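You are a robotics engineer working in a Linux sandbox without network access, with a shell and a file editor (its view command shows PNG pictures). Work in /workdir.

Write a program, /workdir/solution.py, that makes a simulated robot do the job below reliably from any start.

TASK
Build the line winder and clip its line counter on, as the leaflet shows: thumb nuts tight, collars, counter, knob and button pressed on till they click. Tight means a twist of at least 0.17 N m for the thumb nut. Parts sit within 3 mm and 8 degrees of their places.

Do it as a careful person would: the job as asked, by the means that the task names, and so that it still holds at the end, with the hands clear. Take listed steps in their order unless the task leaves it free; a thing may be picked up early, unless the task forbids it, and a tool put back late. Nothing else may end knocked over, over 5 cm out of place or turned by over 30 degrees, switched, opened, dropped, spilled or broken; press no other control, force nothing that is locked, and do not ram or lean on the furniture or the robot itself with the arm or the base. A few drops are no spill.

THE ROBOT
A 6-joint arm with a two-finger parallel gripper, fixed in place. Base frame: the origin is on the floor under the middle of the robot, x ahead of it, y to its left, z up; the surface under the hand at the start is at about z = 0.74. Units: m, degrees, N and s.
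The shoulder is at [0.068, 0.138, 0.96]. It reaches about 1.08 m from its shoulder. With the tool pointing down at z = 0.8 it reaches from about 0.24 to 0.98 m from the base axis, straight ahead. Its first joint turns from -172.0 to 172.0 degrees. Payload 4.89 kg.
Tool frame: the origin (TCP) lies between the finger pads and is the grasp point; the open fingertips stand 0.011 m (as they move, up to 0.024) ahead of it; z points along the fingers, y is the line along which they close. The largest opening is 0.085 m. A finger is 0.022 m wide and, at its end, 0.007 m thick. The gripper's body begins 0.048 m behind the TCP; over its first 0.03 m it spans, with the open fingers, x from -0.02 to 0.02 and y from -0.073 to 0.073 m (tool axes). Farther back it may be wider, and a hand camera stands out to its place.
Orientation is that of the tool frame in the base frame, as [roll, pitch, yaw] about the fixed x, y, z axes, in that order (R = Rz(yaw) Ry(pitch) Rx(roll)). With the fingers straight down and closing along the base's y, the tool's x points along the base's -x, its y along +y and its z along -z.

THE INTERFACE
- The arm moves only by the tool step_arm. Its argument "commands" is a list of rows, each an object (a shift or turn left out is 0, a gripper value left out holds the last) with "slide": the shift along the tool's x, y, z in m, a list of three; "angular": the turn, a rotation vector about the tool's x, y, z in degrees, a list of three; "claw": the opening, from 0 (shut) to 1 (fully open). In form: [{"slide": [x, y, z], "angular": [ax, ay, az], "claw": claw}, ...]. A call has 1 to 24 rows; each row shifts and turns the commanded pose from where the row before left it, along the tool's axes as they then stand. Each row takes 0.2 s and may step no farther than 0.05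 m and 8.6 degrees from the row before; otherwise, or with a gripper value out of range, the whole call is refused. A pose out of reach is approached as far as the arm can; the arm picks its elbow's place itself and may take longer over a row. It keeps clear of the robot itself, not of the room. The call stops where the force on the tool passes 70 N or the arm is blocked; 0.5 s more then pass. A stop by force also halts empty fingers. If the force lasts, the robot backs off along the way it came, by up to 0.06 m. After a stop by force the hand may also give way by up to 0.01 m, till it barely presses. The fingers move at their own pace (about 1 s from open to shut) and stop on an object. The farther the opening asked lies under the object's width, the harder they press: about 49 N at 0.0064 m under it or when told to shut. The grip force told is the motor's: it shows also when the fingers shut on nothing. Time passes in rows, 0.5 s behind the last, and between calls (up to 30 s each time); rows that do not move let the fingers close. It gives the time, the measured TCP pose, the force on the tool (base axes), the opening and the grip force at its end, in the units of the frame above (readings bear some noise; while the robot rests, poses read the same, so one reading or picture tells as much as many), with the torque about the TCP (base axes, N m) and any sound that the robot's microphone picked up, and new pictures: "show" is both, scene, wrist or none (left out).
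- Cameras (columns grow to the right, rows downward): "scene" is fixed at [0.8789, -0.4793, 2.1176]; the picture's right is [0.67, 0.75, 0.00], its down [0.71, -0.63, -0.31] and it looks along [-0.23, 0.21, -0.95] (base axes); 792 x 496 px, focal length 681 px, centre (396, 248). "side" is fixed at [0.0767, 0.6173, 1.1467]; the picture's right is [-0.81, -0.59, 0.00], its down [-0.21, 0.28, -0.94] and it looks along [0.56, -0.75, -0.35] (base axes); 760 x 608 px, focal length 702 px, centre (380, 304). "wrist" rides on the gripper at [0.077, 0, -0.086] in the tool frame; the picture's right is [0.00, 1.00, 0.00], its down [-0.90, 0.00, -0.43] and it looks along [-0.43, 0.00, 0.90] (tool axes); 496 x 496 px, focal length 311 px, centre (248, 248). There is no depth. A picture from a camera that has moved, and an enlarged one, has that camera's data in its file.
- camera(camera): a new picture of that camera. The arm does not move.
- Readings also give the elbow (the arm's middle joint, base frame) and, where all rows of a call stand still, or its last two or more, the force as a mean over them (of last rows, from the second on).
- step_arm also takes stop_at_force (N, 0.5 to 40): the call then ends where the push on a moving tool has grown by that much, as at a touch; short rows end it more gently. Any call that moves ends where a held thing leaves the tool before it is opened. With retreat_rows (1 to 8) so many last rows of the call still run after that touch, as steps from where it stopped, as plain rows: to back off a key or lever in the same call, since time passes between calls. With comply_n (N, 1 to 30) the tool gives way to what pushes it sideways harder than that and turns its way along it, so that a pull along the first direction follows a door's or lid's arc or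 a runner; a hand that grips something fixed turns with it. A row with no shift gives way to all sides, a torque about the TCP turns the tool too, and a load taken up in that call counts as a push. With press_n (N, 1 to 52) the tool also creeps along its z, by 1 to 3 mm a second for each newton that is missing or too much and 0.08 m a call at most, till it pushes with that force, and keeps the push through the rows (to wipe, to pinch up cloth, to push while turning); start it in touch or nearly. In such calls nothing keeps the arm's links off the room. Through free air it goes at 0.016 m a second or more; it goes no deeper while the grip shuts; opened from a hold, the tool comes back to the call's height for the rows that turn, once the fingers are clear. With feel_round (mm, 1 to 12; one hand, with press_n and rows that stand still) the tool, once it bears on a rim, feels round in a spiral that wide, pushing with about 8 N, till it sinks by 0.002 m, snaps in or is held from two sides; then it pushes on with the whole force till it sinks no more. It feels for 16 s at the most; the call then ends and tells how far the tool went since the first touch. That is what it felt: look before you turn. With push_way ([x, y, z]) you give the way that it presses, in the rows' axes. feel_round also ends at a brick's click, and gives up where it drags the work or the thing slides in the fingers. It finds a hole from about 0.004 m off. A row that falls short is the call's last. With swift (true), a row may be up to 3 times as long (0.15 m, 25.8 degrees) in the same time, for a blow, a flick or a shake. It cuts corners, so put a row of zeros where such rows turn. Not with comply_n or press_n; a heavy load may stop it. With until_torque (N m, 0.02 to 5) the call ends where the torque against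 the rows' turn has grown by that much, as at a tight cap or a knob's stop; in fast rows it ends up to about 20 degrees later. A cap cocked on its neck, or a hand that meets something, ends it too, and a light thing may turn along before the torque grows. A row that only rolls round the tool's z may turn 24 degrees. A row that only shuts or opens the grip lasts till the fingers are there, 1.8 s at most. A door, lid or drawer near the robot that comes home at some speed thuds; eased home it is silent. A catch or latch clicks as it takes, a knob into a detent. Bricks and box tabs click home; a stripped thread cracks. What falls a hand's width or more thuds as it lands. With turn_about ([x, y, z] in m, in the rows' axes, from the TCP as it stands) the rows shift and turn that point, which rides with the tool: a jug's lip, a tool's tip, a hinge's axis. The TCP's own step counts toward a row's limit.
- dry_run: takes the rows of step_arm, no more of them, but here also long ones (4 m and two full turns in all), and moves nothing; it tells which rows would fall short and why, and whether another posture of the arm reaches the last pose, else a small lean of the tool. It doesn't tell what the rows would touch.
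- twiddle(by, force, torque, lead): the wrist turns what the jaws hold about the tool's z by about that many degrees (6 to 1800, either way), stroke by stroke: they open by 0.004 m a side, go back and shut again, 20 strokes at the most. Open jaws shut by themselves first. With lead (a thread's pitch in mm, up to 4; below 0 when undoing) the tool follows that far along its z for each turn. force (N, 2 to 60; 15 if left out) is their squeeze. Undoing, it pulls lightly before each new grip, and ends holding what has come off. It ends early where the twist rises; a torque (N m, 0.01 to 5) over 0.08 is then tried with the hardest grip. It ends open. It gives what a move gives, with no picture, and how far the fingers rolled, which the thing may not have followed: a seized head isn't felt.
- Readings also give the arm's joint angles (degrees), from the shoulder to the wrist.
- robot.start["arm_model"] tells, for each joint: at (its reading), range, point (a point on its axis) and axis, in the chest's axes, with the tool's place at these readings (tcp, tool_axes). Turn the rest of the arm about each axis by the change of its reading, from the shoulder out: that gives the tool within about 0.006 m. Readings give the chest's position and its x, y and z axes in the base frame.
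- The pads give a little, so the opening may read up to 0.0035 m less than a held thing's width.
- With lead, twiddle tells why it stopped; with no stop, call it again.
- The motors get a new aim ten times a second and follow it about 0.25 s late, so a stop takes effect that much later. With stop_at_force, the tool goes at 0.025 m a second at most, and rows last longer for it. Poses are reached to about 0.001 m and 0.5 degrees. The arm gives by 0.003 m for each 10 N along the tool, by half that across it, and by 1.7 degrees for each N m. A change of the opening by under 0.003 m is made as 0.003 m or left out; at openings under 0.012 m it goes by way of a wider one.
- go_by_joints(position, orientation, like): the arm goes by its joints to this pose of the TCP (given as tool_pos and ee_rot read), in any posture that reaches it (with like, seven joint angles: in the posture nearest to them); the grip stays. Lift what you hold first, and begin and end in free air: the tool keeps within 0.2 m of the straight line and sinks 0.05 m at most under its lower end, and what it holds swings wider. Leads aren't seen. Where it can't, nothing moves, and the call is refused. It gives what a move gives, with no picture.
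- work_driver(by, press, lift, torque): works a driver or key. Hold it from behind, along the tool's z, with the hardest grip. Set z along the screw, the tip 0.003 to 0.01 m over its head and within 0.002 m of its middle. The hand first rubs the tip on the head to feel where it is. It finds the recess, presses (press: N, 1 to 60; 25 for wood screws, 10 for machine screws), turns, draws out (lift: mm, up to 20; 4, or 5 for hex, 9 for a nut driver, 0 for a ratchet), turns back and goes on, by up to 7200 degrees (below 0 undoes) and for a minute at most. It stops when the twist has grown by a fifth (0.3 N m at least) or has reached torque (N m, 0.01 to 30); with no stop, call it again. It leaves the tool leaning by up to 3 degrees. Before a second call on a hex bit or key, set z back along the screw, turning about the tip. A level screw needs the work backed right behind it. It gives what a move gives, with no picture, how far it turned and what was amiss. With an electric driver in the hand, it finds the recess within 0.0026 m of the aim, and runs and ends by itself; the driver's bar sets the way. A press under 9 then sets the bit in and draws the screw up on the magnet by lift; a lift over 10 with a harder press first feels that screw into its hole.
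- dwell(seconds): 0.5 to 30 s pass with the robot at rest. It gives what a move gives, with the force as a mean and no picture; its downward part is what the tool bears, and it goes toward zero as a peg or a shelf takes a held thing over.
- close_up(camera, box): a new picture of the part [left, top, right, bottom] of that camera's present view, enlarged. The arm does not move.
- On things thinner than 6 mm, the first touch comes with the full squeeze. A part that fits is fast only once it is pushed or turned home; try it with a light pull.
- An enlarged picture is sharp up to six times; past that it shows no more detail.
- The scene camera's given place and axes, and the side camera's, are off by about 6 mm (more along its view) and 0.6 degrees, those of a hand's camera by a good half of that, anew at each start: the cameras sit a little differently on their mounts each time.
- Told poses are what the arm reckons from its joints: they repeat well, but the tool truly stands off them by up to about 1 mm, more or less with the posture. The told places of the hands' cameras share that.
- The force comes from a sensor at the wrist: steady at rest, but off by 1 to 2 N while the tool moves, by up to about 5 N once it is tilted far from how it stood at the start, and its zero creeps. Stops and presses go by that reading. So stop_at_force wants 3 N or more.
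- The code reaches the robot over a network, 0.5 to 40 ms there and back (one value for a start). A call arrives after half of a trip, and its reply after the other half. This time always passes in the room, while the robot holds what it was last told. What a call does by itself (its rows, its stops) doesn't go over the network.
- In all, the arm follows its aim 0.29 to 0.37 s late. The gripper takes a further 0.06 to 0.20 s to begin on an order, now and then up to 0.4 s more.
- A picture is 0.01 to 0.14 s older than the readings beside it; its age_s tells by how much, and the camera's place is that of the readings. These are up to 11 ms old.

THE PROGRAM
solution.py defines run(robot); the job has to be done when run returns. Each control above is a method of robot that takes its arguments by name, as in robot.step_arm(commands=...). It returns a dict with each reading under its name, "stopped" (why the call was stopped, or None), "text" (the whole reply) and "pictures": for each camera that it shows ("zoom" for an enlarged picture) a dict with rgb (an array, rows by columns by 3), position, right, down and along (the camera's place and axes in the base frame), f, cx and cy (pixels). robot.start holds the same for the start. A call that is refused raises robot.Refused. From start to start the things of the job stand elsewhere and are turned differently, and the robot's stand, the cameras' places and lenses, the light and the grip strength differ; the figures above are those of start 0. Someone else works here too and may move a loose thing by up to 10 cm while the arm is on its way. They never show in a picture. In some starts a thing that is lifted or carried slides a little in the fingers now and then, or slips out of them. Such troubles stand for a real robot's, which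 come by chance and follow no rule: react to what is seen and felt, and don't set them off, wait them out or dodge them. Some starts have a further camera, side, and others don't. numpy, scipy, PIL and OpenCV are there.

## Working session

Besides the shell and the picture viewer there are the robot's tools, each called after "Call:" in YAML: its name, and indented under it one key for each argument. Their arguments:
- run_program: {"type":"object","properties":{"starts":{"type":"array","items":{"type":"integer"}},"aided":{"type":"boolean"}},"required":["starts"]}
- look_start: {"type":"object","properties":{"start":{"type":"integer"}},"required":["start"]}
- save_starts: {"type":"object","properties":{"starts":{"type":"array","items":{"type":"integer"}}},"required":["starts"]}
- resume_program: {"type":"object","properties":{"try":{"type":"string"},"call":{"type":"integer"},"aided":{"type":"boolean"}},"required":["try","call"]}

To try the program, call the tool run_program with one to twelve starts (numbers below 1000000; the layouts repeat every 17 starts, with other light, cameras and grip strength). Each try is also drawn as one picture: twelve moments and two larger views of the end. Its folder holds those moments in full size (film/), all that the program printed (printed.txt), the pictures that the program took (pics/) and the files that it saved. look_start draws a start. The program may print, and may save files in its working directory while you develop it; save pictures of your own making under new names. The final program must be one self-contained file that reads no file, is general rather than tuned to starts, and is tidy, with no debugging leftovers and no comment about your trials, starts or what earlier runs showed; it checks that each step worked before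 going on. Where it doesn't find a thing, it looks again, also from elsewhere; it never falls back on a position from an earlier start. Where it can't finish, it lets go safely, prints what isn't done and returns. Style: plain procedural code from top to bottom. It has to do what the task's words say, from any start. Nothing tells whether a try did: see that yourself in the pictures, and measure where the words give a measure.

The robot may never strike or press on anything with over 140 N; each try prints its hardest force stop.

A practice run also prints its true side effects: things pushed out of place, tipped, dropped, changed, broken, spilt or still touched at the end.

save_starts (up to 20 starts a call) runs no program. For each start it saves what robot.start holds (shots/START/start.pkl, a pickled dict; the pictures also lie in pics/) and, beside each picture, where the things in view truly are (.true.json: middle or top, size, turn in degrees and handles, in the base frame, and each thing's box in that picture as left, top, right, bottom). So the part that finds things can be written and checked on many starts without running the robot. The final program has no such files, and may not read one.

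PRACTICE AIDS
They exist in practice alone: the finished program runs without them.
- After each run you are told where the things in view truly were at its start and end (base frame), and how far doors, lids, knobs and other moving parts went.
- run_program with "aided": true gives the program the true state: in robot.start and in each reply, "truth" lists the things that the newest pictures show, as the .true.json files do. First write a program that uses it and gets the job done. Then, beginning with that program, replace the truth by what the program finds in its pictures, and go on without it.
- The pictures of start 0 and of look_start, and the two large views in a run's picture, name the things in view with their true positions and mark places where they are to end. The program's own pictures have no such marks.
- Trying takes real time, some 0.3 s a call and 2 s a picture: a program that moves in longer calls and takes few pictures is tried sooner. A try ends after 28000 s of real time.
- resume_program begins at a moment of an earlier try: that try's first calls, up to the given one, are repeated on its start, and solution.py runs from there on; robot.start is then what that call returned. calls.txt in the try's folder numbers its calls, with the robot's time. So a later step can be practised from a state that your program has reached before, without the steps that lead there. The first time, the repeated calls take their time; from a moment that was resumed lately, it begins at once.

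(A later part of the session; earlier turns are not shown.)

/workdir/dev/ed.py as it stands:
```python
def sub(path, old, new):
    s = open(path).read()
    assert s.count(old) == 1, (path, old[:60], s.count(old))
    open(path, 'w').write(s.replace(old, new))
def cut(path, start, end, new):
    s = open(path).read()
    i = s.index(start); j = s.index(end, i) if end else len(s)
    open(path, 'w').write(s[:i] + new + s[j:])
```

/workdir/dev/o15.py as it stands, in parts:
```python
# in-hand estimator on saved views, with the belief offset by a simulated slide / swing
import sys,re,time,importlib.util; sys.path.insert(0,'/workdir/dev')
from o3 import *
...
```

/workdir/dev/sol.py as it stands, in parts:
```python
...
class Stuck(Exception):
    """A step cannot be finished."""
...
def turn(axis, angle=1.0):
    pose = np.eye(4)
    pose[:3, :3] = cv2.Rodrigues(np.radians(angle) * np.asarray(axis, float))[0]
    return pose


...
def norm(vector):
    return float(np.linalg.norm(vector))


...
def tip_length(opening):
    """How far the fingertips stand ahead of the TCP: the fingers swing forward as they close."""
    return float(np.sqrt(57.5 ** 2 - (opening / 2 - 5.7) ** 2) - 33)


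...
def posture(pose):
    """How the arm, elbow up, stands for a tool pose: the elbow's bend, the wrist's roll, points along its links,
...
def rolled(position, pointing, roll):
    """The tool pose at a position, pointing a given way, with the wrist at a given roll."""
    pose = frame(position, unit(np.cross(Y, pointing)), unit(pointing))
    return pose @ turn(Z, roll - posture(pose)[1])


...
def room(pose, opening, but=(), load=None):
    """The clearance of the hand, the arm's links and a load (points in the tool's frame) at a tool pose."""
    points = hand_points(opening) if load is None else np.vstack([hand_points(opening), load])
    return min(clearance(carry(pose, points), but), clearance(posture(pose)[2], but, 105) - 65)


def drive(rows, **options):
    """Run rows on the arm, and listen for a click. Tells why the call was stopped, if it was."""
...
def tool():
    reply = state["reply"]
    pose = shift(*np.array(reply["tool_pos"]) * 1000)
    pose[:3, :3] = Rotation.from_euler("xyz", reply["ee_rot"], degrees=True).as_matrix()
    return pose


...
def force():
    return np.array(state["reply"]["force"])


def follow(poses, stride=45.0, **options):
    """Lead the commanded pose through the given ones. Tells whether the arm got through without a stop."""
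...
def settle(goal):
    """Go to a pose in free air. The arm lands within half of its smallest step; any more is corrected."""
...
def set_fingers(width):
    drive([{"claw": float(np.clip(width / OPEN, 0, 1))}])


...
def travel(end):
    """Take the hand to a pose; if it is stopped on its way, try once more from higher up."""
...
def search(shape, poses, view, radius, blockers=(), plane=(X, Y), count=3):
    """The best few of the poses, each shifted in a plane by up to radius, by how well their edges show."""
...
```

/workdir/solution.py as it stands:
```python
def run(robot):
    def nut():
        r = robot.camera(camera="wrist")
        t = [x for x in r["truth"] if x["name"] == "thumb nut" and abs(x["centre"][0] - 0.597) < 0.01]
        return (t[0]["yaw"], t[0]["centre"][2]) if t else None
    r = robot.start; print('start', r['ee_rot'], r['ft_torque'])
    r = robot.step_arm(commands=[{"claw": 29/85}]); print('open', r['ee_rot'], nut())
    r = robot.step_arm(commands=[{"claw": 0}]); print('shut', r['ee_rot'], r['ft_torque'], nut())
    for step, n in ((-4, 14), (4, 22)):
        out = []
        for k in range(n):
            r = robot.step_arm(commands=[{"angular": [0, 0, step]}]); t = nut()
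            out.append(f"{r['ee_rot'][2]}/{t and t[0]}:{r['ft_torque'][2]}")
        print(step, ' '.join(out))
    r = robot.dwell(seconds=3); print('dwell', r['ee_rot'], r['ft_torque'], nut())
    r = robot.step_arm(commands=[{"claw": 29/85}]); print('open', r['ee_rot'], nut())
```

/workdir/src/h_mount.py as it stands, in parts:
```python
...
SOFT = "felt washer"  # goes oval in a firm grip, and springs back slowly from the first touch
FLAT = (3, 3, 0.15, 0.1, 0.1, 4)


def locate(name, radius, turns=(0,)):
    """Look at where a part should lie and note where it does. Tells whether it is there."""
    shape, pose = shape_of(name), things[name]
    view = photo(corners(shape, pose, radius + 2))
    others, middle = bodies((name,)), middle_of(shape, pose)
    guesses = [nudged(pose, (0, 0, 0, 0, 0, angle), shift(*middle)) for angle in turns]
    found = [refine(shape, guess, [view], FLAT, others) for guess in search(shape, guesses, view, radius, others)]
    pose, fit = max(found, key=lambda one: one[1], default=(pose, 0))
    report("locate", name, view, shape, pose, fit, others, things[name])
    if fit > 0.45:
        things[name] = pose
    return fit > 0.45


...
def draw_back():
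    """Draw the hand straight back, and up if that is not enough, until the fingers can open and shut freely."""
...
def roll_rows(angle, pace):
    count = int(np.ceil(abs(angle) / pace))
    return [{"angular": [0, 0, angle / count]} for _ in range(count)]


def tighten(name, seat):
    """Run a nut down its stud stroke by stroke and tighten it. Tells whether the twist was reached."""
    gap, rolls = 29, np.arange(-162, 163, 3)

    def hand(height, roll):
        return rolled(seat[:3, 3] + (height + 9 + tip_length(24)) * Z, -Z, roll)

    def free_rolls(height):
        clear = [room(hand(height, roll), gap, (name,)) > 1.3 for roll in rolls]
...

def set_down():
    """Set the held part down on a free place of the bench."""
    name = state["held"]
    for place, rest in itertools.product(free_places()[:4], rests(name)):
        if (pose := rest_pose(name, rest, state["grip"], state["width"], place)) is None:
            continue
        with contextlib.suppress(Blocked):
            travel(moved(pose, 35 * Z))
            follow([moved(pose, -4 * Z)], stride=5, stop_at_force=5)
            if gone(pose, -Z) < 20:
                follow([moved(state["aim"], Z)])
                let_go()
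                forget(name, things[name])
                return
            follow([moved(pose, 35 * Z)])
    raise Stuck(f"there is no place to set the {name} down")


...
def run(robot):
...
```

Call:
resume_program:
  try: "026_start110"
  call: 143
  aided: true

```text
start 110: the program ran to its end; ended at 299 s after 80 calls; force stops 0; side effects: sp nut1 is still touched; picture: runs/028_start110/film.png
truly, at the start (base frame, m): axle upright middle [0.472, 0.568, 0.777], turned 134.0 degrees; brake hub middle [0.99, 0.077, 0.768], turned 45.0 degrees; felt washer middle [1.024, 0.043, 0.764], turned 45.0 degrees; braid spool middle [0.921, 0.112, 0.79], turned 45.0 degrees; brass spacer middle [0.94, 0.031, 0.756], turned 45.0 degrees; drive disc middle [0.404, 0.383, 0.769], turned -45.0 degrees; empty take-up spool middle [0.359, 0.47, 0.773], turned -45.0 degrees; counter rail middle [0.708, -0.119, 0.752], turned 119.0 degrees; counter shoe middle [0.836, 0.216, 0.751], turned 165.0 degrees; line guide middle [0.445, 0.491, 0.779], turned -45.0 degrees; tool block middle [0.392, 0.287, 0.747], turned 30.0 degrees; axle collar middle [0.975, -0.005, 0.759], turned 45.0 degrees; shaft collar middle [0.44, 0.419, 0.757], turned -45.0 degrees; clip-on line counter middle [0.608, 0.056, 0.758], turned 160.0 degrees; thumb nut middle [0.771, 0.001, 0.747], turned -150.0 degrees; thumb nut middle [0.495, 0.279, 0.747], turned 75.0 degrees
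truly, at the end (base frame, m): axle upright middle [0.672, 0.308, 0.787], turned 37.0 degrees; brake hub middle [0.99, 0.077, 0.768], turned 45.0 degrees; felt washer middle [1.024, 0.043, 0.764], turned 45.0 degrees; braid spool middle [0.921, 0.112, 0.79], turned 45.0 degrees; brass spacer middle [0.94, 0.031, 0.756], turned 45.0 degrees; drive disc middle [0.404, 0.383, 0.769], turned -45.0 degrees; empty take-up spool middle [0.359, 0.47, 0.773], turned -45.0 degrees; counter rail middle [0.708, -0.119, 0.752], turned 119.0 degrees; counter shoe middle [0.836, 0.216, 0.751], turned 165.0 degrees; line guide middle [0.445, 0.491, 0.779], turned -45.0 degrees; tool block middle [0.392, 0.287, 0.747], turned 30.0 degrees; axle collar middle [0.975, -0.005, 0.759], turned 45.0 degrees; shaft collar middle [0.44, 0.419, 0.757], turned -45.0 degrees; clip-on line counter middle [0.608, 0.056, 0.758], turned 160.0 degrees; thumb nut middle [0.771, 0.001, 0.747], turned -150.0 degrees; thumb nut middle [0.597, 0.303, 0.765], turned 57.0 degrees
start [-179.7, 0.0, -89.9] [0.0, -0.11, -0.22]
open [-179.7, 0.0, -89.4] (64.0, 0.765)
shut [-179.7, 0.0, -89.4] [-0.02, -0.17, -0.01] (64.0, 0.765)
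-4 -85.8/67.0:-0.15 -81.5/71.0:-0.06 -77.3/76.0:-0.03 -73.5/79.0:-0.02 -69.8/83.0:-0.05 -67.2/84.0:-1.02 -64.0/84.0:-1.38 -60.8/85.0:-1.65 -57.3/85.0:-1.98 -53.9/86.0:-2.25 -49.4/87.0:-1.93 -42.1/90.0:-0.04 -38.0/94.0:-0.06 -33.9/98.0:-0.03
4 -37.7/95.0:0.0 -41.7/91.0:0.0 -45.8/87.0:-0.02 -49.7/83.0:0.03 -53.5/79.0:0.04 -57.6/75.0:0.08 -61.5/71.0:0.13 -65.4/68.0:0.2 -69.1/66.0:0.22 -73.2/65.0:0.25 -77.2/63.0:0.33 -80.7/60.0:0.37 -85.1/58.0:0.36 -89.4/58.0:0.16 -93.2/58.0:0.2 -97.6/58.0:0.02 -101.5/58.0:0.05 -105.6/58.0:-0.04 -109.9/58.0:0.02 -113.4/58.0:0.04 -117.5/58.0:0.11 -121.4/58.0:0.1
dwell [-179.6, -3.2, -121.4] [-1.0, 0.37, 0.1] (58.0, 0.765)
open [-179.6, -2.8, -121.4] (57.0, 0.765)
```

```bash
cd /workdir; cat > /tmp/e10.py <<'EOF'
import sys; sys.path.insert(0,'/workdir/dev')
from ed import *
H='/workdir/src/h_mount.py'
cut(H, "def tighten(name, seat):", "def set_down():", '''def twist_home(sweep):
    """Grip a nut and turn it on in small steps, reading the twist at rest after each. Tells whether it is tight."""
    unloaded, twists = state["reply"]["ft_torque"][2], []
    set_fingers(0)
    for _ in range(int(sweep / 3)):
        if not follow([state["aim"] @ turn(Z, 3)]) or norm(force()[:2]) > 10:
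            break
        twists.append(state["reply"]["ft_torque"][2] - unloaded)
        if twists[-1] > TIGHT + 0.1 or sum(twist > TIGHT + 0.02 for twist in twists) == 3:
            say("   tight", np.array(twists[-8:]), force())
            return True
    say("   loose", np.array(twists[-8:]), force())
    return False


def tighten(name, seat):
    """Run a nut down its stud stroke by stroke and tighten it. Tells whether the twist was reached."""
    gap, rolls = 29, np.arange(-162, 163, 3)

    def hand(height, roll):
        return rolled(seat[:3, 3] + (height + 9 + tip_length(24)) * Z, -Z, roll)

    def free_rolls(height):
        clear = [room(hand(height, roll), gap, (name,)) > 1.3 for roll in rolls]
        runs = [list(run) for is_clear, run in itertools.groupby(range(len(rolls)), clear.__getitem__) if is_clear]
        return [(rolls[run[0]], rolls[run[-1]]) for run in runs]

    def roll_back(height, run):
        low, high = max(run[0], middle - 120), min(run[1], middle + 120)
        if abs(back := low - posture(state["aim"])[1]) > 1:
            drive(roll_rows(back, 24))
            state["aim"] = state["aim"] @ turn(Z, back)
        settle(hand(height, low))
        return high - low

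    last = max(free_rolls(-3), key=lambda run: min(run[1] - run[0], 240) - abs(run[0] + run[1]) / 100, default=None)
    if last is None or last[1] - last[0] < 6:
        raise Stuck(f"there is no room to turn the {name}")
    height, middle = max(0, things[name][2, 3] - seat[2, 3]), (last[0] + last[1]) / 2
    set_fingers(gap)
    travel(hand(height + 25, middle))
    if not follow([hand(height, middle)], stride=5, stop_at_force=7):
        draw_back()
        return False
    while height > -2:
        depth = max(height - 0.7, 0)
        sweep = roll_back(depth, next((run for run in free_rolls(depth) if run[0] <= last[0] and last[1] <= run[1]), last))
        stroke = [{"claw": 0}] + roll_rows(sweep, 24) + [{"claw": gap / OPEN}] + roll_rows(-sweep, 24)
        count = 24 // len(stroke)
        height -= count * max(sweep - 8, sweep / 2) / 360
        say("   turn", round(height, 1), sweep)
        if drive(stroke * count, until_torque=0.1):
            say("   snug", state["reply"]["stopped"], state["reply"]["ft_torque"])
            state["aim"] = tool()
            set_fingers(gap)
            break
    for _ in range(8):
        tight = twist_home(min(roll_back(-3, last), 60))
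        set_fingers(gap)
        if tight:
            break
    draw_back()
    return tight


''')
sub(H, '''FLAT = (3, 3, 0.15, 0.1, 0.1, 4)
''', '''TIGHT = 0.17  # N m
''')
sub(H, "[view], FLAT, others) for guess in search(shape, guesses, view, radius, others)]", """[view], (3, 3, 0.15, 0.1, 0.1, 4), others)
             for guess in search(shape, guesses, view, radius, others)]""")
EOF
python3 /tmp/e10.py; grep -n FLAT src/*; dev/res.sh none; grep -h -A0 "early" -B3 runs/026_start109/say.txt | cut -c1-140; grep -B4 -A12 "\] shove" runs/026_start106/say.txt | cut -c1-140 | head -40
```

```text
2112 solution.py
CK, LAST = None, 20
[645] gripped line counter 48.7 48.6 [2.7 2.1 0.8] 37.3
[650] in hand line counter fit 0.77 [-0.81  1.22  0.09] [ 0.02  1.14 -0.07]
[651] host line counter fit 0.88 [0.73 0.48 0.21] [ 0.   -0.01  0.08]
[653] early touch 2.38
[656] in hand line counter fit 0.72 [ 0.1  -0.32  0.  ] [-0.2   0.51 -0.38]
[657] host line counter fit 0.89 [0.55 0.14 0.16] [ 0.   -0.01  0.06]
[659] early touch 2.24
[628] try 0 0 in 4.34 [-0.29 -0.52 -4.35] [ 0.03 -0.1  -0.08] [-0.9 -2.  -0.2]
[629]    slid -0.04 [-0.3 -0.6  2.8]
[633] seated counter shoe fit 0.97 [ 0.65  0.   -0.07] [ 0.07 -0.22  0.18]
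[633] DONE counter shoe 1261.7 cpu 115
[633] shove line counter [ 21.66 -12.48   0.01] [ 0.58 -0.58 -0.57]
[638]    shoved [24.15  6.47  0.  ] [ 1.  -0.4 -0.3] None
[640] forget line counter
[645] identify line counter fit 0.16 [352.45 219.25  21.63] [  2.2  -85.69   4.87]
[648] identify line counter fit 0.48 [-128.16 -402.95   14.05] [-49.41  82.59 -93.89]
[653] as sighted line counter fit 0.83 [-126.51 -401.63   13.69] [-49.85  82.7  -93.6 ]
[653] made out line counter fit 0.89 [-126.51 -401.63   13.69] [-49.85  82.7  -93.6 ]
[656] locate line counter fit 0.88 [-0.16  0.46  0.11] [ 0.04  0.13 -0.23]
[659] gripped line counter 48.8 48.6 [ 0.3 -1.4 -0.7] 46.8
[665] forget line counter
[670] as sighted line counter fit 0.40 [-255.48 -215.99    2.2 ] [-11.36  -5.87  45.59]
[670] made out line counter fit 0.76 [-257.75 -215.28   -0.78] [ 0.03  0.38 44.64]
[673] locate line counter fit 0.71 [-0.63 -0.47 -0.05] [-0.13  0.01  0.45]
```

```bash
cd /workdir && ls && wc -l src/* && cat dev/build.sh dev/res.sh dev/x7.py dev/hooks.py && grep -n "say(\|report(\|brief" src/*.py
```

```text
dev
m0.png
m1.png
m2.png
pics
runs
shots
solution.py
src
src_018
src_020
src_021
src_022pre
src_023
src_024
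src_026
start0
  212 src/a_geometry.py
   63 src/b_parts.py
  281 src/c_arm.py
  193 src/d_vision.py
  119 src/e_base.py
  400 src/f_survey.py
  242 src/g_grip.py
  510 src/h_mount.py
 2020 total
#!/bin/bash
# usage: build.sh [devscript]
cd /workdir
if [ -n "$1" ]; then cat src/*.py dev/hooks.py "$@" > solution.py; else cat src/*.py > solution.py; fi
python3 -c "import ast;ast.parse(open('/workdir/solution.py').read())" && wc -l solution.py
cat src/*.py dev/hooks.py > dev/sol.py
#!/bin/bash
# res.sh run call last   |  res.sh none
cd /workdir
if [ "$1" = none ]; then f=None; else f="'$(cd runs; ls $1/ck_$(printf %04d $2)_* | tail -1)'"; fi
sed -i "s|^CK, LAST.*|CK, LAST = $f, ${3:-20}|" dev/x7.py; dev/build.sh dev/x7.py; grep ^CK dev/x7.py
def dev_run(robot):
    robot = Spy(robot); t0 = _time.process_time()
    try:
        if CK: restore(robot, '/workdir/runs/' + CK)
        else:
            begin(robot); find_leaflet([find_base()]); feel_bench(); calibrate(); checkpoint('cal'); survey()
            say('missing', missing(), 'cpu', round(_time.process_time() - t0))
        for step in STEPS[:LAST]:
            if step[0] in state['mounted']: continue
            checkpoint(step[0]); mount(*step); say('DONE', step[0], state['reply']['time'], 'cpu', round(_time.process_time() - t0))
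        checkpoint('end')
        look_at(carry(things['base'], (0, 0, 30)), 330, rolls=(160, -160, 135, -135), slants=(35,)); photo()
    except Stuck as e: say('STUCK', e); print('STUCK', e)
    stand_clear()
    print('mounted', len(state['mounted']))
run = dev_run
CK, LAST = None, 20

# ================= DEV HOOKS =================
import pickle, time as _time, os, sys
np.set_printoptions(precision=2, suppress=True, linewidth=160)
DEV = dict(calls=0, pics=0, n=0)

class Spy:
    def __init__(self, robot):
        self._r = robot; self.start = robot.start; self.Refused = robot.Refused
    def __getattr__(self, name):
        f = getattr(self._r, name)
        def g(**kw):
            DEV['calls'] += 1
            r = f(**kw)
            DEV['pics'] += len(r.get('pictures') or {})
            with open('log.txt', 'a') as o:
                k = {a: (b if a != 'commands' else len(b)) for a, b in kw.items()}
                t = r.get('text', '')
                o.write(f"[{DEV['calls']}] {name} {k}\n" + ('' if name in ('camera', 'close_up') else '    ' + t.replace('\n', ' | ') + '\n'))
            return r
        return g

def log(*a):
    with open('log.txt', 'a') as o:
        print('##', *a, file=o)

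def say(*a):
    a = [round(float(x), 2) if isinstance(x, float) else x for x in a]
    print(f"[{DEV['calls']}]", *a, file=open("say.txt", "a")); log(*a)

def checkpoint(label):
    keep = {k: v for k, v in state.items() if k not in ('robot', 'reply', 'hands')}
    pickle.dump((keep, dict(things), DEV['calls']), open(f"ck_{DEV['calls']:04d}_{label.replace(' ', '_')}.pkl", 'wb'))

def restore(robot, path):
    keep, th, DEV['calls'] = pickle.load(open(path, 'rb'))
    state.update(keep); things.clear(); things.update(th)
    state.update(robot=robot, reply=robot.start, hands={}, mounted=list(state['mounted']), balked=[])

def brief(pose, ref=None):
    p = pose if ref is None else inv(ref) @ pose
    return f"{p[:3, 3]} {rotation_of(p)}"

def overlay(view, items, label, blockers=()):
    img = np.ascontiguousarray(np.clip((view['rgb'] / 255) ** 0.75 * 255, 0, 255).astype(np.uint8)[..., ::-1])
    cols = [(0, 255, 255), (255, 0, 255), (0, 255, 0), (255, 255, 0)]
    for i, (shape, pose) in enumerate(items):
        _, spots, _ = visible_edges(shape, pose, view, list(blockers), 6)
        for u, v in spots:
            cv2.circle(img, (int(round(u * 16)), int(round(v * 16))), 12, cols[i % 4], -1, cv2.LINE_AA, 4)
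    DEV['n'] += 1
    cv2.putText(img, f"{DEV['calls']} {label}", (4, 14), 0, 0.45, (255, 255, 255), 1)
    os.makedirs('ov', exist_ok=True)
    cv2.imwrite(f"ov/{DEV['calls']:04d}_{DEV['n']:03d}_{label.split(':')[0].replace(' ', '_')}.jpg", img)

def slim(view):
    return dict({k: v for k, v in view.items() if k not in ('tones', 'maps', 'rgb')}, rgb=view['rgb'].astype(np.uint8))

def fat(view):
    rgb = view['rgb'].astype(np.float32)
    return dict(view, rgb=rgb, tones=cv2.GaussianBlur(np.log(rgb + 25), (0, 0), 0.9))

_photo = photo
def photo(points=None):
    view = _photo(points)
    os.makedirs('views', exist_ok=True)
    pickle.dump(dict(slim(view), tool=tool(), opening=opening()), open(f"views/{DEV['calls']:04d}.pkl", 'wb'))
    DEV['view'] = view
    return view

def report(what, name, view, shape, pose, fit, others, before, pivot=None):
    pivot = shift(*before[:3, 3]) if pivot is None else pivot
    d = inv(pivot) @ pose @ inv(before) @ pivot
    say(what, name, 'fit %.2f' % fit, brief(d))
    overlay(view, [(shape, pose)], f"{what} {name}: {fit:.2f}", others)
src/f_survey.py:101:        report("leaflet", "", views[-1], SHAPES["leaflet"], things["leaflet"], scores.max(), [], base, base)
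src/f_survey.py:185:        report("identify", best[1], view, model_of(best[1]), best[2], best[0], others, things["base"], things["base"])
src/f_survey.py:203:    say("forget", name)
src/f_survey.py:291:        report("comb", name, view, shape, found[0][1], found[0][0], others, things["base"], things["base"])
src/f_survey.py:347:    say("   ways up", [(round(a), round(b, 2)) for a, b, _ in found])
src/f_survey.py:366:    report("as sighted", name, views[0], shape, pose, fit, others, things["base"], things["base"])
src/f_survey.py:379:            report("made out", name, views[1], shape, pose, fit, others, things["base"], things["base"])
src/h_mount.py:40:    report("locate", name, view, shape, pose, fit, others, things[name])
src/h_mount.py:65:        say("gripped", name, opening(), width, force(), state["reply"]["grasp_force"])
src/h_mount.py:84:    say("shove", name, step @ things["base"][:3, :3], pose[:3, 2] @ things["base"][:3, :3])
src/h_mount.py:91:            say("   shoved", state["aim"][:3, 3] - pose[:3, 3], force(), state["reply"]["stopped"])
src/h_mount.py:108:    report("in hand", name, view, shape, found, fit, [], pose, pivot)
src/h_mount.py:116:        report("slid", name, view, shape, best[1], best[0], [], pose, pivot)
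src/h_mount.py:151:    report("host", name, view, shape_of(host), found, fit, others, things[host], pivot)
src/h_mount.py:178:        say("   slide stop", gone(goal, way), side)
src/h_mount.py:180:    say("   slid", gone(goal, way), force())
src/h_mount.py:200:            say("early touch", gone(entry, -Z))
src/h_mount.py:208:            say("try", a, b, "in", run_in - gone(place, way), brief(tool(), place), force())
src/h_mount.py:243:        say("   press", push, force(), tool()[:3, 3], state["reply"]["stopped"], state["clicked"])
src/h_mount.py:286:    say("   touch", gone(goal, -Z))
src/h_mount.py:308:            say("   tight", np.array(twists[-8:]), force())
src/h_mount.py:310:    say("   loose", np.array(twists[-8:]), force())
src/h_mount.py:349:        say("   turn", round(height, 1), sweep)
src/h_mount.py:351:            say("   snug", state["reply"]["stopped"], state["reply"]["ft_torque"])
src/h_mount.py:388:    report("seated", name, view, shape, found, fit, others, pose)
src/h_mount.py:403:        report("hangs", name, view, shape, found, fit, others, pose)
src/h_mount.py:420:            say("pushed", name, left, state["clicked"])
src/h_mount.py:448:        say("LOST", name, state["reply"]["text"][:200].replace("\n", " "))
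```

```bash
cd /workdir && cat src/h_mount.py
```

```text
# ---------------------------------------------------------------- mounting

# part, what it goes on, its seat there, the way it goes on, how far from the first touch to the seat
STEPS = [
    ("axle upright", "base", shift(19.6, 22.2, 10), -Z, 19),
    ("thumb nut 1", "base", shift(-36.4, 22.2, 17.9), -Z, 11),
    ("thumb nut 2", "base", shift(75.6, 22.2, 17.9), -Z, 11),
    ("brake hub", "axle upright", shift(0, -12, 57.9), Y, 112.3),
    ("felt washer", "axle upright", shift(0, -22, 57.9), Y, 100.5),
    ("braid spool", "axle upright", shift(0, -53, 57.9), Y, 92.4),
    ("brass spacer", "axle upright", shift(0, -89, 57.9), Y, 38.3),
    ("axle collar", "axle upright", shift(0, -106, 57.9), Y, 19.4),
    ("drive disc", "base", shift(-17.5, 105.1, 47.6) @ turn(Z, -90), X, 82.9),
    ("take-up spool", "base", shift(-49.6, 105.1, 47.6) @ turn(Z, -90), X, 72.8),
    ("shaft collar", "base", shift(-84.5, 105.1, 47.6) @ turn(Z, -90), X, 18),
    ("counter rail", "base", shift(-72.4, -80, 10), -Z, 25),
    ("thumb nut 3", "base", shift(-72.4, -27, 23.8), -Z, 11),
    ("thumb nut 4", "base", shift(-72.4, -133, 23.8), -Z, 11),
    ("counter shoe", "counter rail", shift(0, 0, 13.7), -Z, 8.7),
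    ("line counter", "counter shoe", shift(0, 0, 11.8), -Z, 9.6),
    ("tool block", "base", shift(59.4, 105.1, 71.7), -Z, 7.8),
    ("line guide", "base", shift(-78.4, 48.2, 10), -Z, 17.4),
    ("speed knob", "base", shift(13.4, 124.1, 71.7), -Z, 8.5),
    ("jog button", "base", shift(13.4, 84.1, 73), -Z, 5.7),
]
CLICKING = ("axle collar", "shaft collar", "line counter", "speed knob", "jog button")
SOFT = "felt washer"  # goes oval in a firm grip, and springs back slowly from the first touch
TIGHT = 0.17  # N m


def locate(name, radius, turns=(0,)):
    """Look at where a part should lie and note where it does. Tells whether it is there."""
    shape, pose = shape_of(name), things[name]
    view = photo(corners(shape, pose, radius + 2))
    others, middle = bodies((name,)), middle_of(shape, pose)
    guesses = [nudged(pose, (0, 0, 0, 0, 0, angle), shift(*middle)) for angle in turns]
    found = [refine(shape, guess, [view], (3, 3, 0.15, 0.1, 0.1, 4), others)
             for guess in search(shape, guesses, view, radius, others)]
    pose, fit = max(found, key=lambda one: one[1], default=(pose, 0))
    report("locate", name, view, shape, pose, fit, others, things[name])
    if fit > 0.45:
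        things[name] = pose
    return fit > 0.45


def take(name, grip, width, pick):
    """Pick a part up. Tells whether it is in the hand."""
    set_fingers(gap_for(width))
    expected = things[name]
    stands = [pick @ shift(0, 0, -45)]
    if in_sight(name, expected, stands[0]) < 0.6:
        stands += viewpoints(middle_of(shape_of(name), expected), 160 + size_of(shape_of(name)), shares=(1, 1.3))
    travel(max(stands, key=lambda stand: min(0.7, in_sight(name, expected, stand))))
    if not locate(name, 6, (-6, -3, 0, 3, 6) if kind_of(name) not in ROUND else (0,)):
        forget(name)
        return False
    pick = things[name] @ inv(expected) @ pick
    if apart(state["aim"], stands[0])[0] > 1:
        travel(pick @ shift(0, 0, -45))
    settle(pick @ shift(0, 0, -25))
    if follow([pick], stride=5, stop_at_force=7):
        set_fingers(width - 3 if name == SOFT else 0)
        if name == SOFT:
            drive([{}] * 6)
        say("gripped", name, opening(), width, force(), state["reply"]["grasp_force"])
        if -4 < opening() - width < 3 and state["reply"]["grasp_force"] > 2:
            state.update(held=name, width=opening(), grip=inv(tool()) @ pick @ grip)
            state["grip"][1, 3] = grip[1, 3]
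            follow([moved(pick, 28 * Z)], stride=12)
            return True
        set_fingers(gap_for(width))
    state["balked"].append(pick)
    follow([pick @ shift(0, 0, -45)])
    for other in loose():
        if other != name and distance_to(shape_of(other), carry(inv(things[other]), [pick[:3, 3]]))[0] < 45:
            locate(other, 14)
    forget(name, things[name])
    return False


def shove(name):
    """Slide a part that can't be gripped where it lies out into the open."""
    pose, step = plan_shove(name)
    say("shove", name, step @ things["base"][:3, :3], pose[:3, 2] @ things["base"][:3, :3])
    state["balked"].append(pose)
    set_fingers(0)
    with contextlib.suppress(Blocked):
        travel(pose @ shift(0, 0, -45))
        if follow([pose], stride=5, stop_at_force=6):
            follow([moved(pose, step)], stride=5, stop_at_force=8)
            say("   shoved", state["aim"][:3, 3] - pose[:3, 3], force(), state["reply"]["stopped"])
            things[name] = moved(things[name], state["aim"][:3, 3] - pose[:3, 3])
            follow([moved(state["aim"], -2 * unit(step))])
        draw_back()
    forget(name, things[name])


def look_in_hand():
    """See how the part sits between the fingers: as gripped, or slid down the pads and swung. Tells if it was made out."""
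    name, hand = state["held"], tool()
    squash = hand @ np.diag([1, opening() / 35.4 if name == SOFT else 1, 1, 1]) @ inv(hand)
    shape, pose = shape_of(name), squash @ hand @ state["grip"]
    down = unit(hand[2, 1] * hand[:3, 1] - Z)
    view = photo(np.vstack([corners(shape, moved(pose, slid * down), 5) for slid in (0, 8)]))
    pads = carry(hand, (0, 0, tip_length(opening()) - 8))
    pivot = frame(pads, np.cross(hand[:3, 1], down), down)
    found, fit = refine(shape, pose, [view], (0.8, 0.3, 0.2, 0.2, 0.8, 0.3), (), pivot)
    report("in hand", name, view, shape, found, fit, [], pose, pivot)
    best = fit + np.interp(norm(carry(found @ inv(pose), pads) - pads), (1.5, 2.5), (0.1, -0.3)), found
    guesses = [moved(nudged(pose, (0, 0, 0, 0, angle, 0), pivot), 7 * down) for angle in range(-36, 37, 3)]
    for guess in search(shape, guesses, view, 8, plane=(down, 0 * down)):
        swing = apart(guess, pose)[1]
        other, fit = refine(shape, guess, [view], (0.15 + swing / 15, 0.3, 2, 0.5, 3, 0.3), (), pivot)
        best = max(best, (fit - swing / 300, other), key=lambda one: one[0])
    if best[1] is not found:
        report("slid", name, view, shape, best[1], best[0], [], pose, pivot)
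    if best[0] > 0.55:
        state["grip"] = inv(squash @ hand) @ best[1]
    return best[0] > 0.55


def mouth(name, seat, way, run_in):
    """A box round the place where the part first meets what it goes on."""
    low, high = bounds(shape_of(name))
    if name in RINGS:
        return [box((0, 0, 0), (24, 44, 12))], moved(seat, way * (high[1] - run_in + 14))
    return [box((0, 0, run_in / 2), (min(high[0] - low[0], 20) if name != "axle upright" else 130, high[1] - low[1], run_in))], seat


def vantage(name, host, region, way, entry):
    """The tool pose near the entry from which the camera sees the most of a region of the host, past the held part."""
    others, load = bodies((name, host)), carry(state["grip"], skin(shape_of(name), 6))
    best = -1, moved(entry, 20 * Z)
    for aside, up, back in itertools.product((0, -15, -30, -45, 30), (12, 25, 45), (0, 12) if name in RINGS else (0,)):
        pose = moved(entry, aside * unit(entry[:3, 0] * (1, 1, 0)) + up * Z - back * way)
        if reachable(pose) and min(room(pose, opening(), (name,), load), room(moved(pose, -8 * Z), opening(), (name,), load)) > 3:
            view = dict(state["wrist"], pose=pose @ CAMERA,
                        hand=[(pose @ part, body) for part, body in hand_bodies(opening())[:-1]])
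            points = visible_edges(shape_of(host), things[host], view, others + [(pose @ state["grip"], shape_of(name))], 1.5)[0]
            shown = (distance_to(region[0], carry(inv(region[1]), points)) < 2).sum()
            best = max(best, (shown * (1 - (abs(aside) + up + back) / 300), pose), key=lambda one: one[0])
    return best[1]


def sight_host(name, host, region):
    """How far the host is off its noted pose, as seen from this posture of the arm."""
    view = photo(corners(*region, 10))
    others = bodies((name, host)) + [(tool() @ state["grip"], shape_of(name))]
    pivot = frame(region[1][:3, 3], things[host][:3, 0], things[host][:3, 2])
    found, fit = refine(shape_of(host), things[host], [view], (0.8, 0.8, 0.3, 0.05, 0.05, 0.25), others, pivot)
    report("host", name, view, shape_of(host), found, fit, others, things[host], pivot)
    return found @ inv(things[host])


def upright_as(pose, seat, name):
    """The seat turned, as far as the part's symmetry allows, to lie nearest to a pose."""
    if name in RINGS or kind_of(name) in ROUND:
        axis = seat[:3, 1 if name in RINGS else 2]
        own = pose[:3, 1 if name in RINGS else 2]
        axis = axis * np.sign(axis @ own)
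        return shift(*seat[:3, 3]) @ turn(unit(np.cross(own, axis)), angle_between(own, axis)) @ shift(*-pose[:3, 3]) @ pose
    return min((seat @ same for same in alike(name)), key=lambda one: apart(one, pose)[1])


def gone(goal, way):
    """How far the tool still is from the goal along the way."""
    return (goal[:3, 3] - tool()[:3, 3]) @ way


def slide_home(goal, way, beyond, push=8):
    """Go on along the way until the goal or a stop that lasts, easing any side load. Tells how far is left."""
    for _ in range(6):
        before, resting = gone(goal, way), force()
        end = moved(state["aim"], way * ((goal - state["aim"])[:3, 3] @ way + beyond))
        if follow([end], stride=5, stop_at_force=push) or gone(goal, way) < 1 or before - gone(goal, way) < 1:
            break
        side = force() - resting
        say("   slide stop", gone(goal, way), side)
        follow([moved(state["aim"], np.clip(0.15 * (side - way * (side @ way)), -1, 1) - way)])
    say("   slid", gone(goal, way), force())
    return gone(goal, way)


def put_on(name, host, seat, way, run_in, place):
    """Set the held part on as far as it goes easily. Gives the seat as seen from here, or None if it won't go on."""
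    region = mouth(name, seat, way, run_in)
    for tries in (((0, 0), (1, 0), (-1, 0), (0, 1), (0, -1)), ((0, 0), (1, 1), (-1, -1), (1, -1), (-1, 1), (2, 0), (-2, 0))):
        travel(vantage(name, host, region, way, moved(place, -way * (run_in + 4))))
        if not look_in_hand():
            return None
        seen = sight_host(name, host, region) @ seat
        place = upright_as(tool() @ state["grip"], seen, name) @ inv(state["grip"])
        clear = [short for short in shorts(name) if room(moved(place, -way * short), gap_for(state["width"]), (name,)) > 0]
        if not clear or not reachable(place, -3):
            return None
        short = clear[0] and min(clear[0] + 3, run_in - 6)
        across, entry = unit(place[:3, 1] - way * (place[:3, 1] @ way)), moved(place, -way * (run_in + 5))
        follow([moved(entry, Z * max(0, tool()[2, 3] - entry[2, 3]))], stride=25)
        if not follow([entry], stride=5, stop_at_force=6):
            say("early touch", gone(entry, -Z))
            follow([moved(state["aim"], 12 * Z)])
            continue
        for a, b in tries:
            aimed = moved(place, a * np.cross(across, way) + b * across)
            entry = moved(aimed, -way * (run_in + 5))
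            settle(entry)
            follow([moved(aimed, -way * (run_in - 4))], stride=4, stop_at_force=8)
            say("try", a, b, "in", run_in - gone(place, way), brief(tool(), place), force())
            if gone(place, way) < run_in - 2.3:
                slide_home(moved(aimed, -way * short), way, 0 if short else 1)
                return seen
            follow([entry])
    return None


def draw_back():
    """Draw the hand straight back, and up if that is not enough, until the fingers can open and shut freely."""
    def free(pose):
        return min(room(pose, 0), room(pose, 50), room(pose, OPEN)) > 7

    poses = [state["aim"] @ shift(0, 0, -back) for back in range(40, 150, 10)]
    poses = [pose for pose in poses if reachable(pose, -3)] or poses[:1]
    follow([next(filter(free, poses), poses[-1])], stride=20)
    if not free(state["aim"]):
        with contextlib.suppress(Blocked):
            travel(raised(state["aim"], 180, 30))


def let_go():
    """Open the fingers a little and draw them back."""
    name = state["held"]
    things[name], state["held"] = tool() @ state["grip"], None
    set_fingers(gap_for(state["width"]))
    draw_back()


def press(name, way):
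    """Push along a way: gently, or ever harder until it clicks if the part is one that does."""
    for push in (18, 35, 52) if name in CLICKING else (12,):
        if state["clicked"]:
            return
        drive([{}] * 8, press_n=push, push_way=(way @ state["aim"][:3, :3]).tolist())
        say("   press", push, force(), tool()[:3, 3], state["reply"]["stopped"], state["clicked"])


def push_ring(name, seat, way):
    """Push a ring home with the fingers astride its axle. Tells how far short it stays."""
    reach = bounds(shape_of(name))[1][1] + 11
    behind = (seat - things[name])[:3, 3] @ way + 4
    astride = inv(frame((0, -reach, tip_length(12) - 4), Y, -Z))
    level = frame(seat[:3, 3], np.cross(way, Z), Z)
    poses = [level @ turn(Y, lean) @ inv(astride) @ turn(Z, half) for lean in (0, 15, -15) for half in (0, 180)]
    poses = [pose for pose in poses if reachable(pose, 2) and room(moved(pose, -way * behind), 12, (name,)) > 0.5]
    if not poses:
        raise Stuck(f"there is no room to push the {name} home")
    goal = min(poses, key=lambda pose: apart(pose, tool())[1])
    start = moved(goal, -way * behind)
    set_fingers(12)
    travel(start @ shift(0, 0, -30))
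    if not follow([start], stride=5, stop_at_force=6):
        draw_back()
        return behind + 4
    slide_home(goal, way, 3, 6)
    if name in CLICKING or gone(goal, way) > 1.5:
        press(name, way)
    left = gone(goal, way)
    state["aim"] = moved(goal, -way * left)
    follow([moved(state["aim"], -way * 4)])
    draw_back()
    return left


def press_down(name, seat):
    """Press a part down with the shut fingertips. Tells how far short it stays."""
    points = skin(shape_of(name), 2)
    top = (8.5, 0, 51.7) if name == "line counter" else (0, 0, points[np.hypot(points[:, 0], points[:, 1]) < 6, 2].max())
    angles = (90, -90) if name == "line counter" else range(0, 360, 30)
    poses = [seat @ shift(*top) @ turn(Z, angle) @ turn(X, 180) @ shift(0, 0, -tip_length(0)) for angle in angles]
    poses = [pose for pose in poses if reachable(pose, 2) and room(pose, 0, (name,)) > 1]
    if not poses:
        raise Stuck(f"there is no room to press the {name} home")
    goal = min(poses, key=lambda pose: apart(pose, tool())[1])
    set_fingers(0)
    travel(moved(goal, 14 * Z))
    follow([moved(goal, -1.5 * Z)], stride=5, stop_at_force=6)
    say("   touch", gone(goal, -Z))
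    press(name, -Z)
    left = gone(goal, -Z)
    state["aim"] = moved(goal, left * Z)
    follow([moved(goal, 40 * Z)])
    return left


def roll_rows(angle, pace):
    count = int(np.ceil(abs(angle) / pace))
    return [{"angular": [0, 0, angle / count]} for _ in range(count)]


def twist_home(sweep):
    """Grip a nut and turn it on in small steps, reading the twist at rest after each. Tells whether it is tight."""
    unloaded, twists = state["reply"]["ft_torque"][2], []
    set_fingers(0)
    for _ in range(int(sweep / 3)):
        if not follow([state["aim"] @ turn(Z, 3)]) or norm(force()[:2]) > 10:
            break
        twists.append(state["reply"]["ft_torque"][2] - unloaded)
        if twists[-1] > TIGHT + 0.1 or sum(twist > TIGHT + 0.02 for twist in twists) == 3:
            say("   tight", np.array(twists[-8:]), force())
            return True
    say("   loose", np.array(twists[-8:]), force())
    return False


def tighten(name, seat):
    """Run a nut down its stud stroke by stroke and tighten it. Tells whether the twist was reached."""
    gap, rolls = 29, np.arange(-162, 163, 3)

    def hand(height, roll):
        return rolled(seat[:3, 3] + (height + 9 + tip_length(24)) * Z, -Z, roll)

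    def free_rolls(height):
        clear = [room(hand(height, roll), gap, (name,)) > 1.3 for roll in rolls]
        runs = [list(run) for is_clear, run in itertools.groupby(range(len(rolls)), clear.__getitem__) if is_clear]
        return [(rolls[run[0]], rolls[run[-1]]) for run in runs]

    def roll_back(height, run):
        low, high = max(run[0], middle - 120), min(run[1], middle + 120)
        if abs(back := low - posture(state["aim"])[1]) > 1:
            drive(roll_rows(back, 24))
            state["aim"] = state["aim"] @ turn(Z, back)
        settle(hand(height, low))
        return high - low

    last = max(free_rolls(-3), key=lambda run: min(run[1] - run[0], 240) - abs(run[0] + run[1]) / 100, default=None)
    if last is None or last[1] - last[0] < 6:
        raise Stuck(f"there is no room to turn the {name}")
    height, middle = max(0, things[name][2, 3] - seat[2, 3]), (last[0] + last[1]) / 2
    set_fingers(gap)
    travel(hand(height + 25, middle))
    if not follow([hand(height, middle)], stride=5, stop_at_force=7):
        draw_back()
        return False
    while height > -2:
        depth = max(height - 0.7, 0)
        sweep = roll_back(depth, next((run for run in free_rolls(depth) if run[0] <= last[0] and last[1] <= run[1]), last))
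        stroke = [{"claw": 0}] + roll_rows(sweep, 24) + [{"claw": gap / OPEN}] + roll_rows(-sweep, 24)
        count = 24 // len(stroke)
        height -= count * max(sweep - 8, sweep / 2) / 360
        say("   turn", round(height, 1), sweep)
        if drive(stroke * count, until_torque=0.1):
            say("   snug", state["reply"]["stopped"], state["reply"]["ft_torque"])
            state["aim"] = tool()
            set_fingers(gap)
            break
    for _ in range(8):
        tight = twist_home(min(roll_back(-3, last), 60))
        set_fingers(gap)
        if tight:
            break
    draw_back()
    return tight


def set_down():
    """Set the held part down on a free place of the bench."""
    name = state["held"]
    for place, rest in itertools.product(free_places()[:4], rests(name)):
        if (pose := rest_pose(name, rest, state["grip"], state["width"], place)) is None:
            continue
        with contextlib.suppress(Blocked):
            travel(moved(pose, 35 * Z))
            follow([moved(pose, -4 * Z)], stride=5, stop_at_force=5)
            if gone(pose, -Z) < 20:
                follow([moved(state["aim"], Z)])
                let_go()
                forget(name, things[name])
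                return
            follow([moved(pose, 35 * Z)])
    raise Stuck(f"there is no place to set the {name} down")


def seated(name, seat, way):
    """Look at a part at its seat, from where the hand is. Tells whether it is there."""
    set_fingers(OPEN)
    shape, pose, others = shape_of(name), upright_as(things[name], seat, name), bodies((name,))
    view = photo(corners(shape, pose, 5))
    found, fit = refine(shape, pose, [view], (1.5, 1.5, 1, 0.5, 0.5, 1), others)
    report("seated", name, view, shape, found, fit, others, pose)
    return fit > 0.4 and abs((found - pose)[:3, 3] @ way) < 2.8 and apart(found, pose)[0] < 4 and apart(found, pose)[1] < 6


def hangs_on(name, seat, way, run_in):
    """Look whether a part is on its way to its seat, near where it was last, and note how far it has got."""
    left = float(np.clip((seat - things[name])[:3, 3] @ way, 0, run_in))
    shape, pose, others = shape_of(name), moved(upright_as(things[name], seat, name), -way * left), bodies((name,))
    if apart(pose, things[name])[0] > 25:
        return False
    set_fingers(OPEN)
    view = photo(corners(shape, pose, 16))
    pivot = frame(pose[:3, 3], unit(np.cross(way, X + Y + Z)), way)
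    for guess in search(shape, [pose], view, min(run_in, 20), others, plane=(way, 0 * way)):
        found, fit = refine(shape, guess, [view], (0.5, 0.5, 2, 2, 2, 0.5), others, pivot)
        report("hangs", name, view, shape, found, fit, others, pose)
        further = (found - pose)[:3, 3] @ way
        if fit > 0.55 and -3 < left - further < run_in - 1 and apart(found, moved(pose, way * further))[0] < 2.5:
            things[name] = moved(pose, way * further)
            return True
    return False


def fasten(name, seat, way):
    """Bring a part that has been set on to its end: push it home, click it in or tighten it. Tells whether it is."""
    left = (seat - things[name])[:3, 3] @ way
    if kind_of(name) == "thumb nut":
        return tighten(name, seat)
    for _ in range(2):
        if left >= 2.5 or not (state["clicked"] if name in CLICKING else left < 1.5):
            left = push_ring(name, seat, way) if name in RINGS else press_down(name, seat)
            things[name] = moved(upright_as(things[name], seat, name), -way * left)
            say("pushed", name, left, state["clicked"])
    return state["clicked"] and left < 3 if name in CLICKING else left < 2.2


def bring(name, host=None, seat=None, way=None, run_in=None):
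    """Try once to set a part on its host. If none is given, or it can't go straight there, it goes to a free place.

    Gives the seat, as seen from there, if the part is on."""
    if name not in things:
        find(name)
    lay, plan = things[name], host and plan_grip(name, seat, way, run_in)
    if not (hold := plan or plan_aside(name)):
        shove(name)
        return None
    grip, width, pick = hold[:3]
    try:
        with contextlib.suppress(Blocked):
            state["clicked"] = False
            if not take(name, grip, width, pick):
                return None
            if plan and (seen := put_on(name, host, seat, way, run_in, plan[3])) is not None:
                let_go()
                return seen
        if state["held"]:
            set_down()
        else:
            state["balked"].append(pick)
    except Lost:
        say("LOST", name, state["reply"]["text"][:200].replace("\n", " "))
        let_go()
        if host and hangs_on(name, seat, way, run_in):
            return seat
        forget(name, lay)
    return None


def clear_way(name, seat, way, run_in):
    """Move aside the loose parts that stand too near the way to a seat, or to the fingers that turn a nut."""
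    points = np.vstack([carry(moved(seat, -way * back), surface_of(name)) for back in np.linspace(0, run_in + 6, 12)])
    needed = 22 if kind_of(name) == "thumb nut" else 5
    for other in 3 * loose():
        if other != name and distance_to(shape_of(other), carry(inv(things[other]), points)).min() < needed:
            bring(other)
            if other not in things:
                find(other)


def mount(name, host, seat, way, run_in):
    """Do one step of the leaflet."""
    seat, way = things[host] @ seat, things[host][:3, :3] @ way
    state["balked"], state["sighted"], seen = [], [], None
    clear_way(name, seat, way, run_in)
    for _ in range(14):
        if seen is None:
            seen = bring(name, host, seat, way, run_in)
        elif fasten(name, seen, way) and seated(name, seen, way):
            things[name] = seen
            state["mounted"].append(name)
            return
        elif not hangs_on(name, seen, way, run_in):
            forget(name)
            seen = None
    raise Stuck(f"the {name} would not go on")


def stand_clear():
    """Set down what the hand may still hold, and take the hand up and away from the work."""
    with contextlib.suppress(Stuck, Lost):
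        if state["held"]:
            set_down()
    if state["held"]:
        let_go()
    with contextlib.suppress(Stuck):
        travel(raised(state["aim"], 250, 90))


def run(robot):
    begin(robot)
    try:
        find_leaflet([find_base()])
        feel_bench()
        calibrate()
        survey()
        for step in STEPS:
            mount(*step)
        print("The line winder is built.")
    except (Stuck, robot.Refused) as trouble:
        print(f"Stopped: {trouble}. Not done:", ", ".join(step[0] for step in STEPS if step[0] not in state["mounted"]))
    stand_clear()
```

```bash
cd /workdir && dev/res.sh none && ls runs | tail -8
```

```text
2112 solution.py
CK, LAST = None, 20
026_start110
026_start111
026_start112
026_start113
026_start115
026_start120
027_start110
028_start110
```

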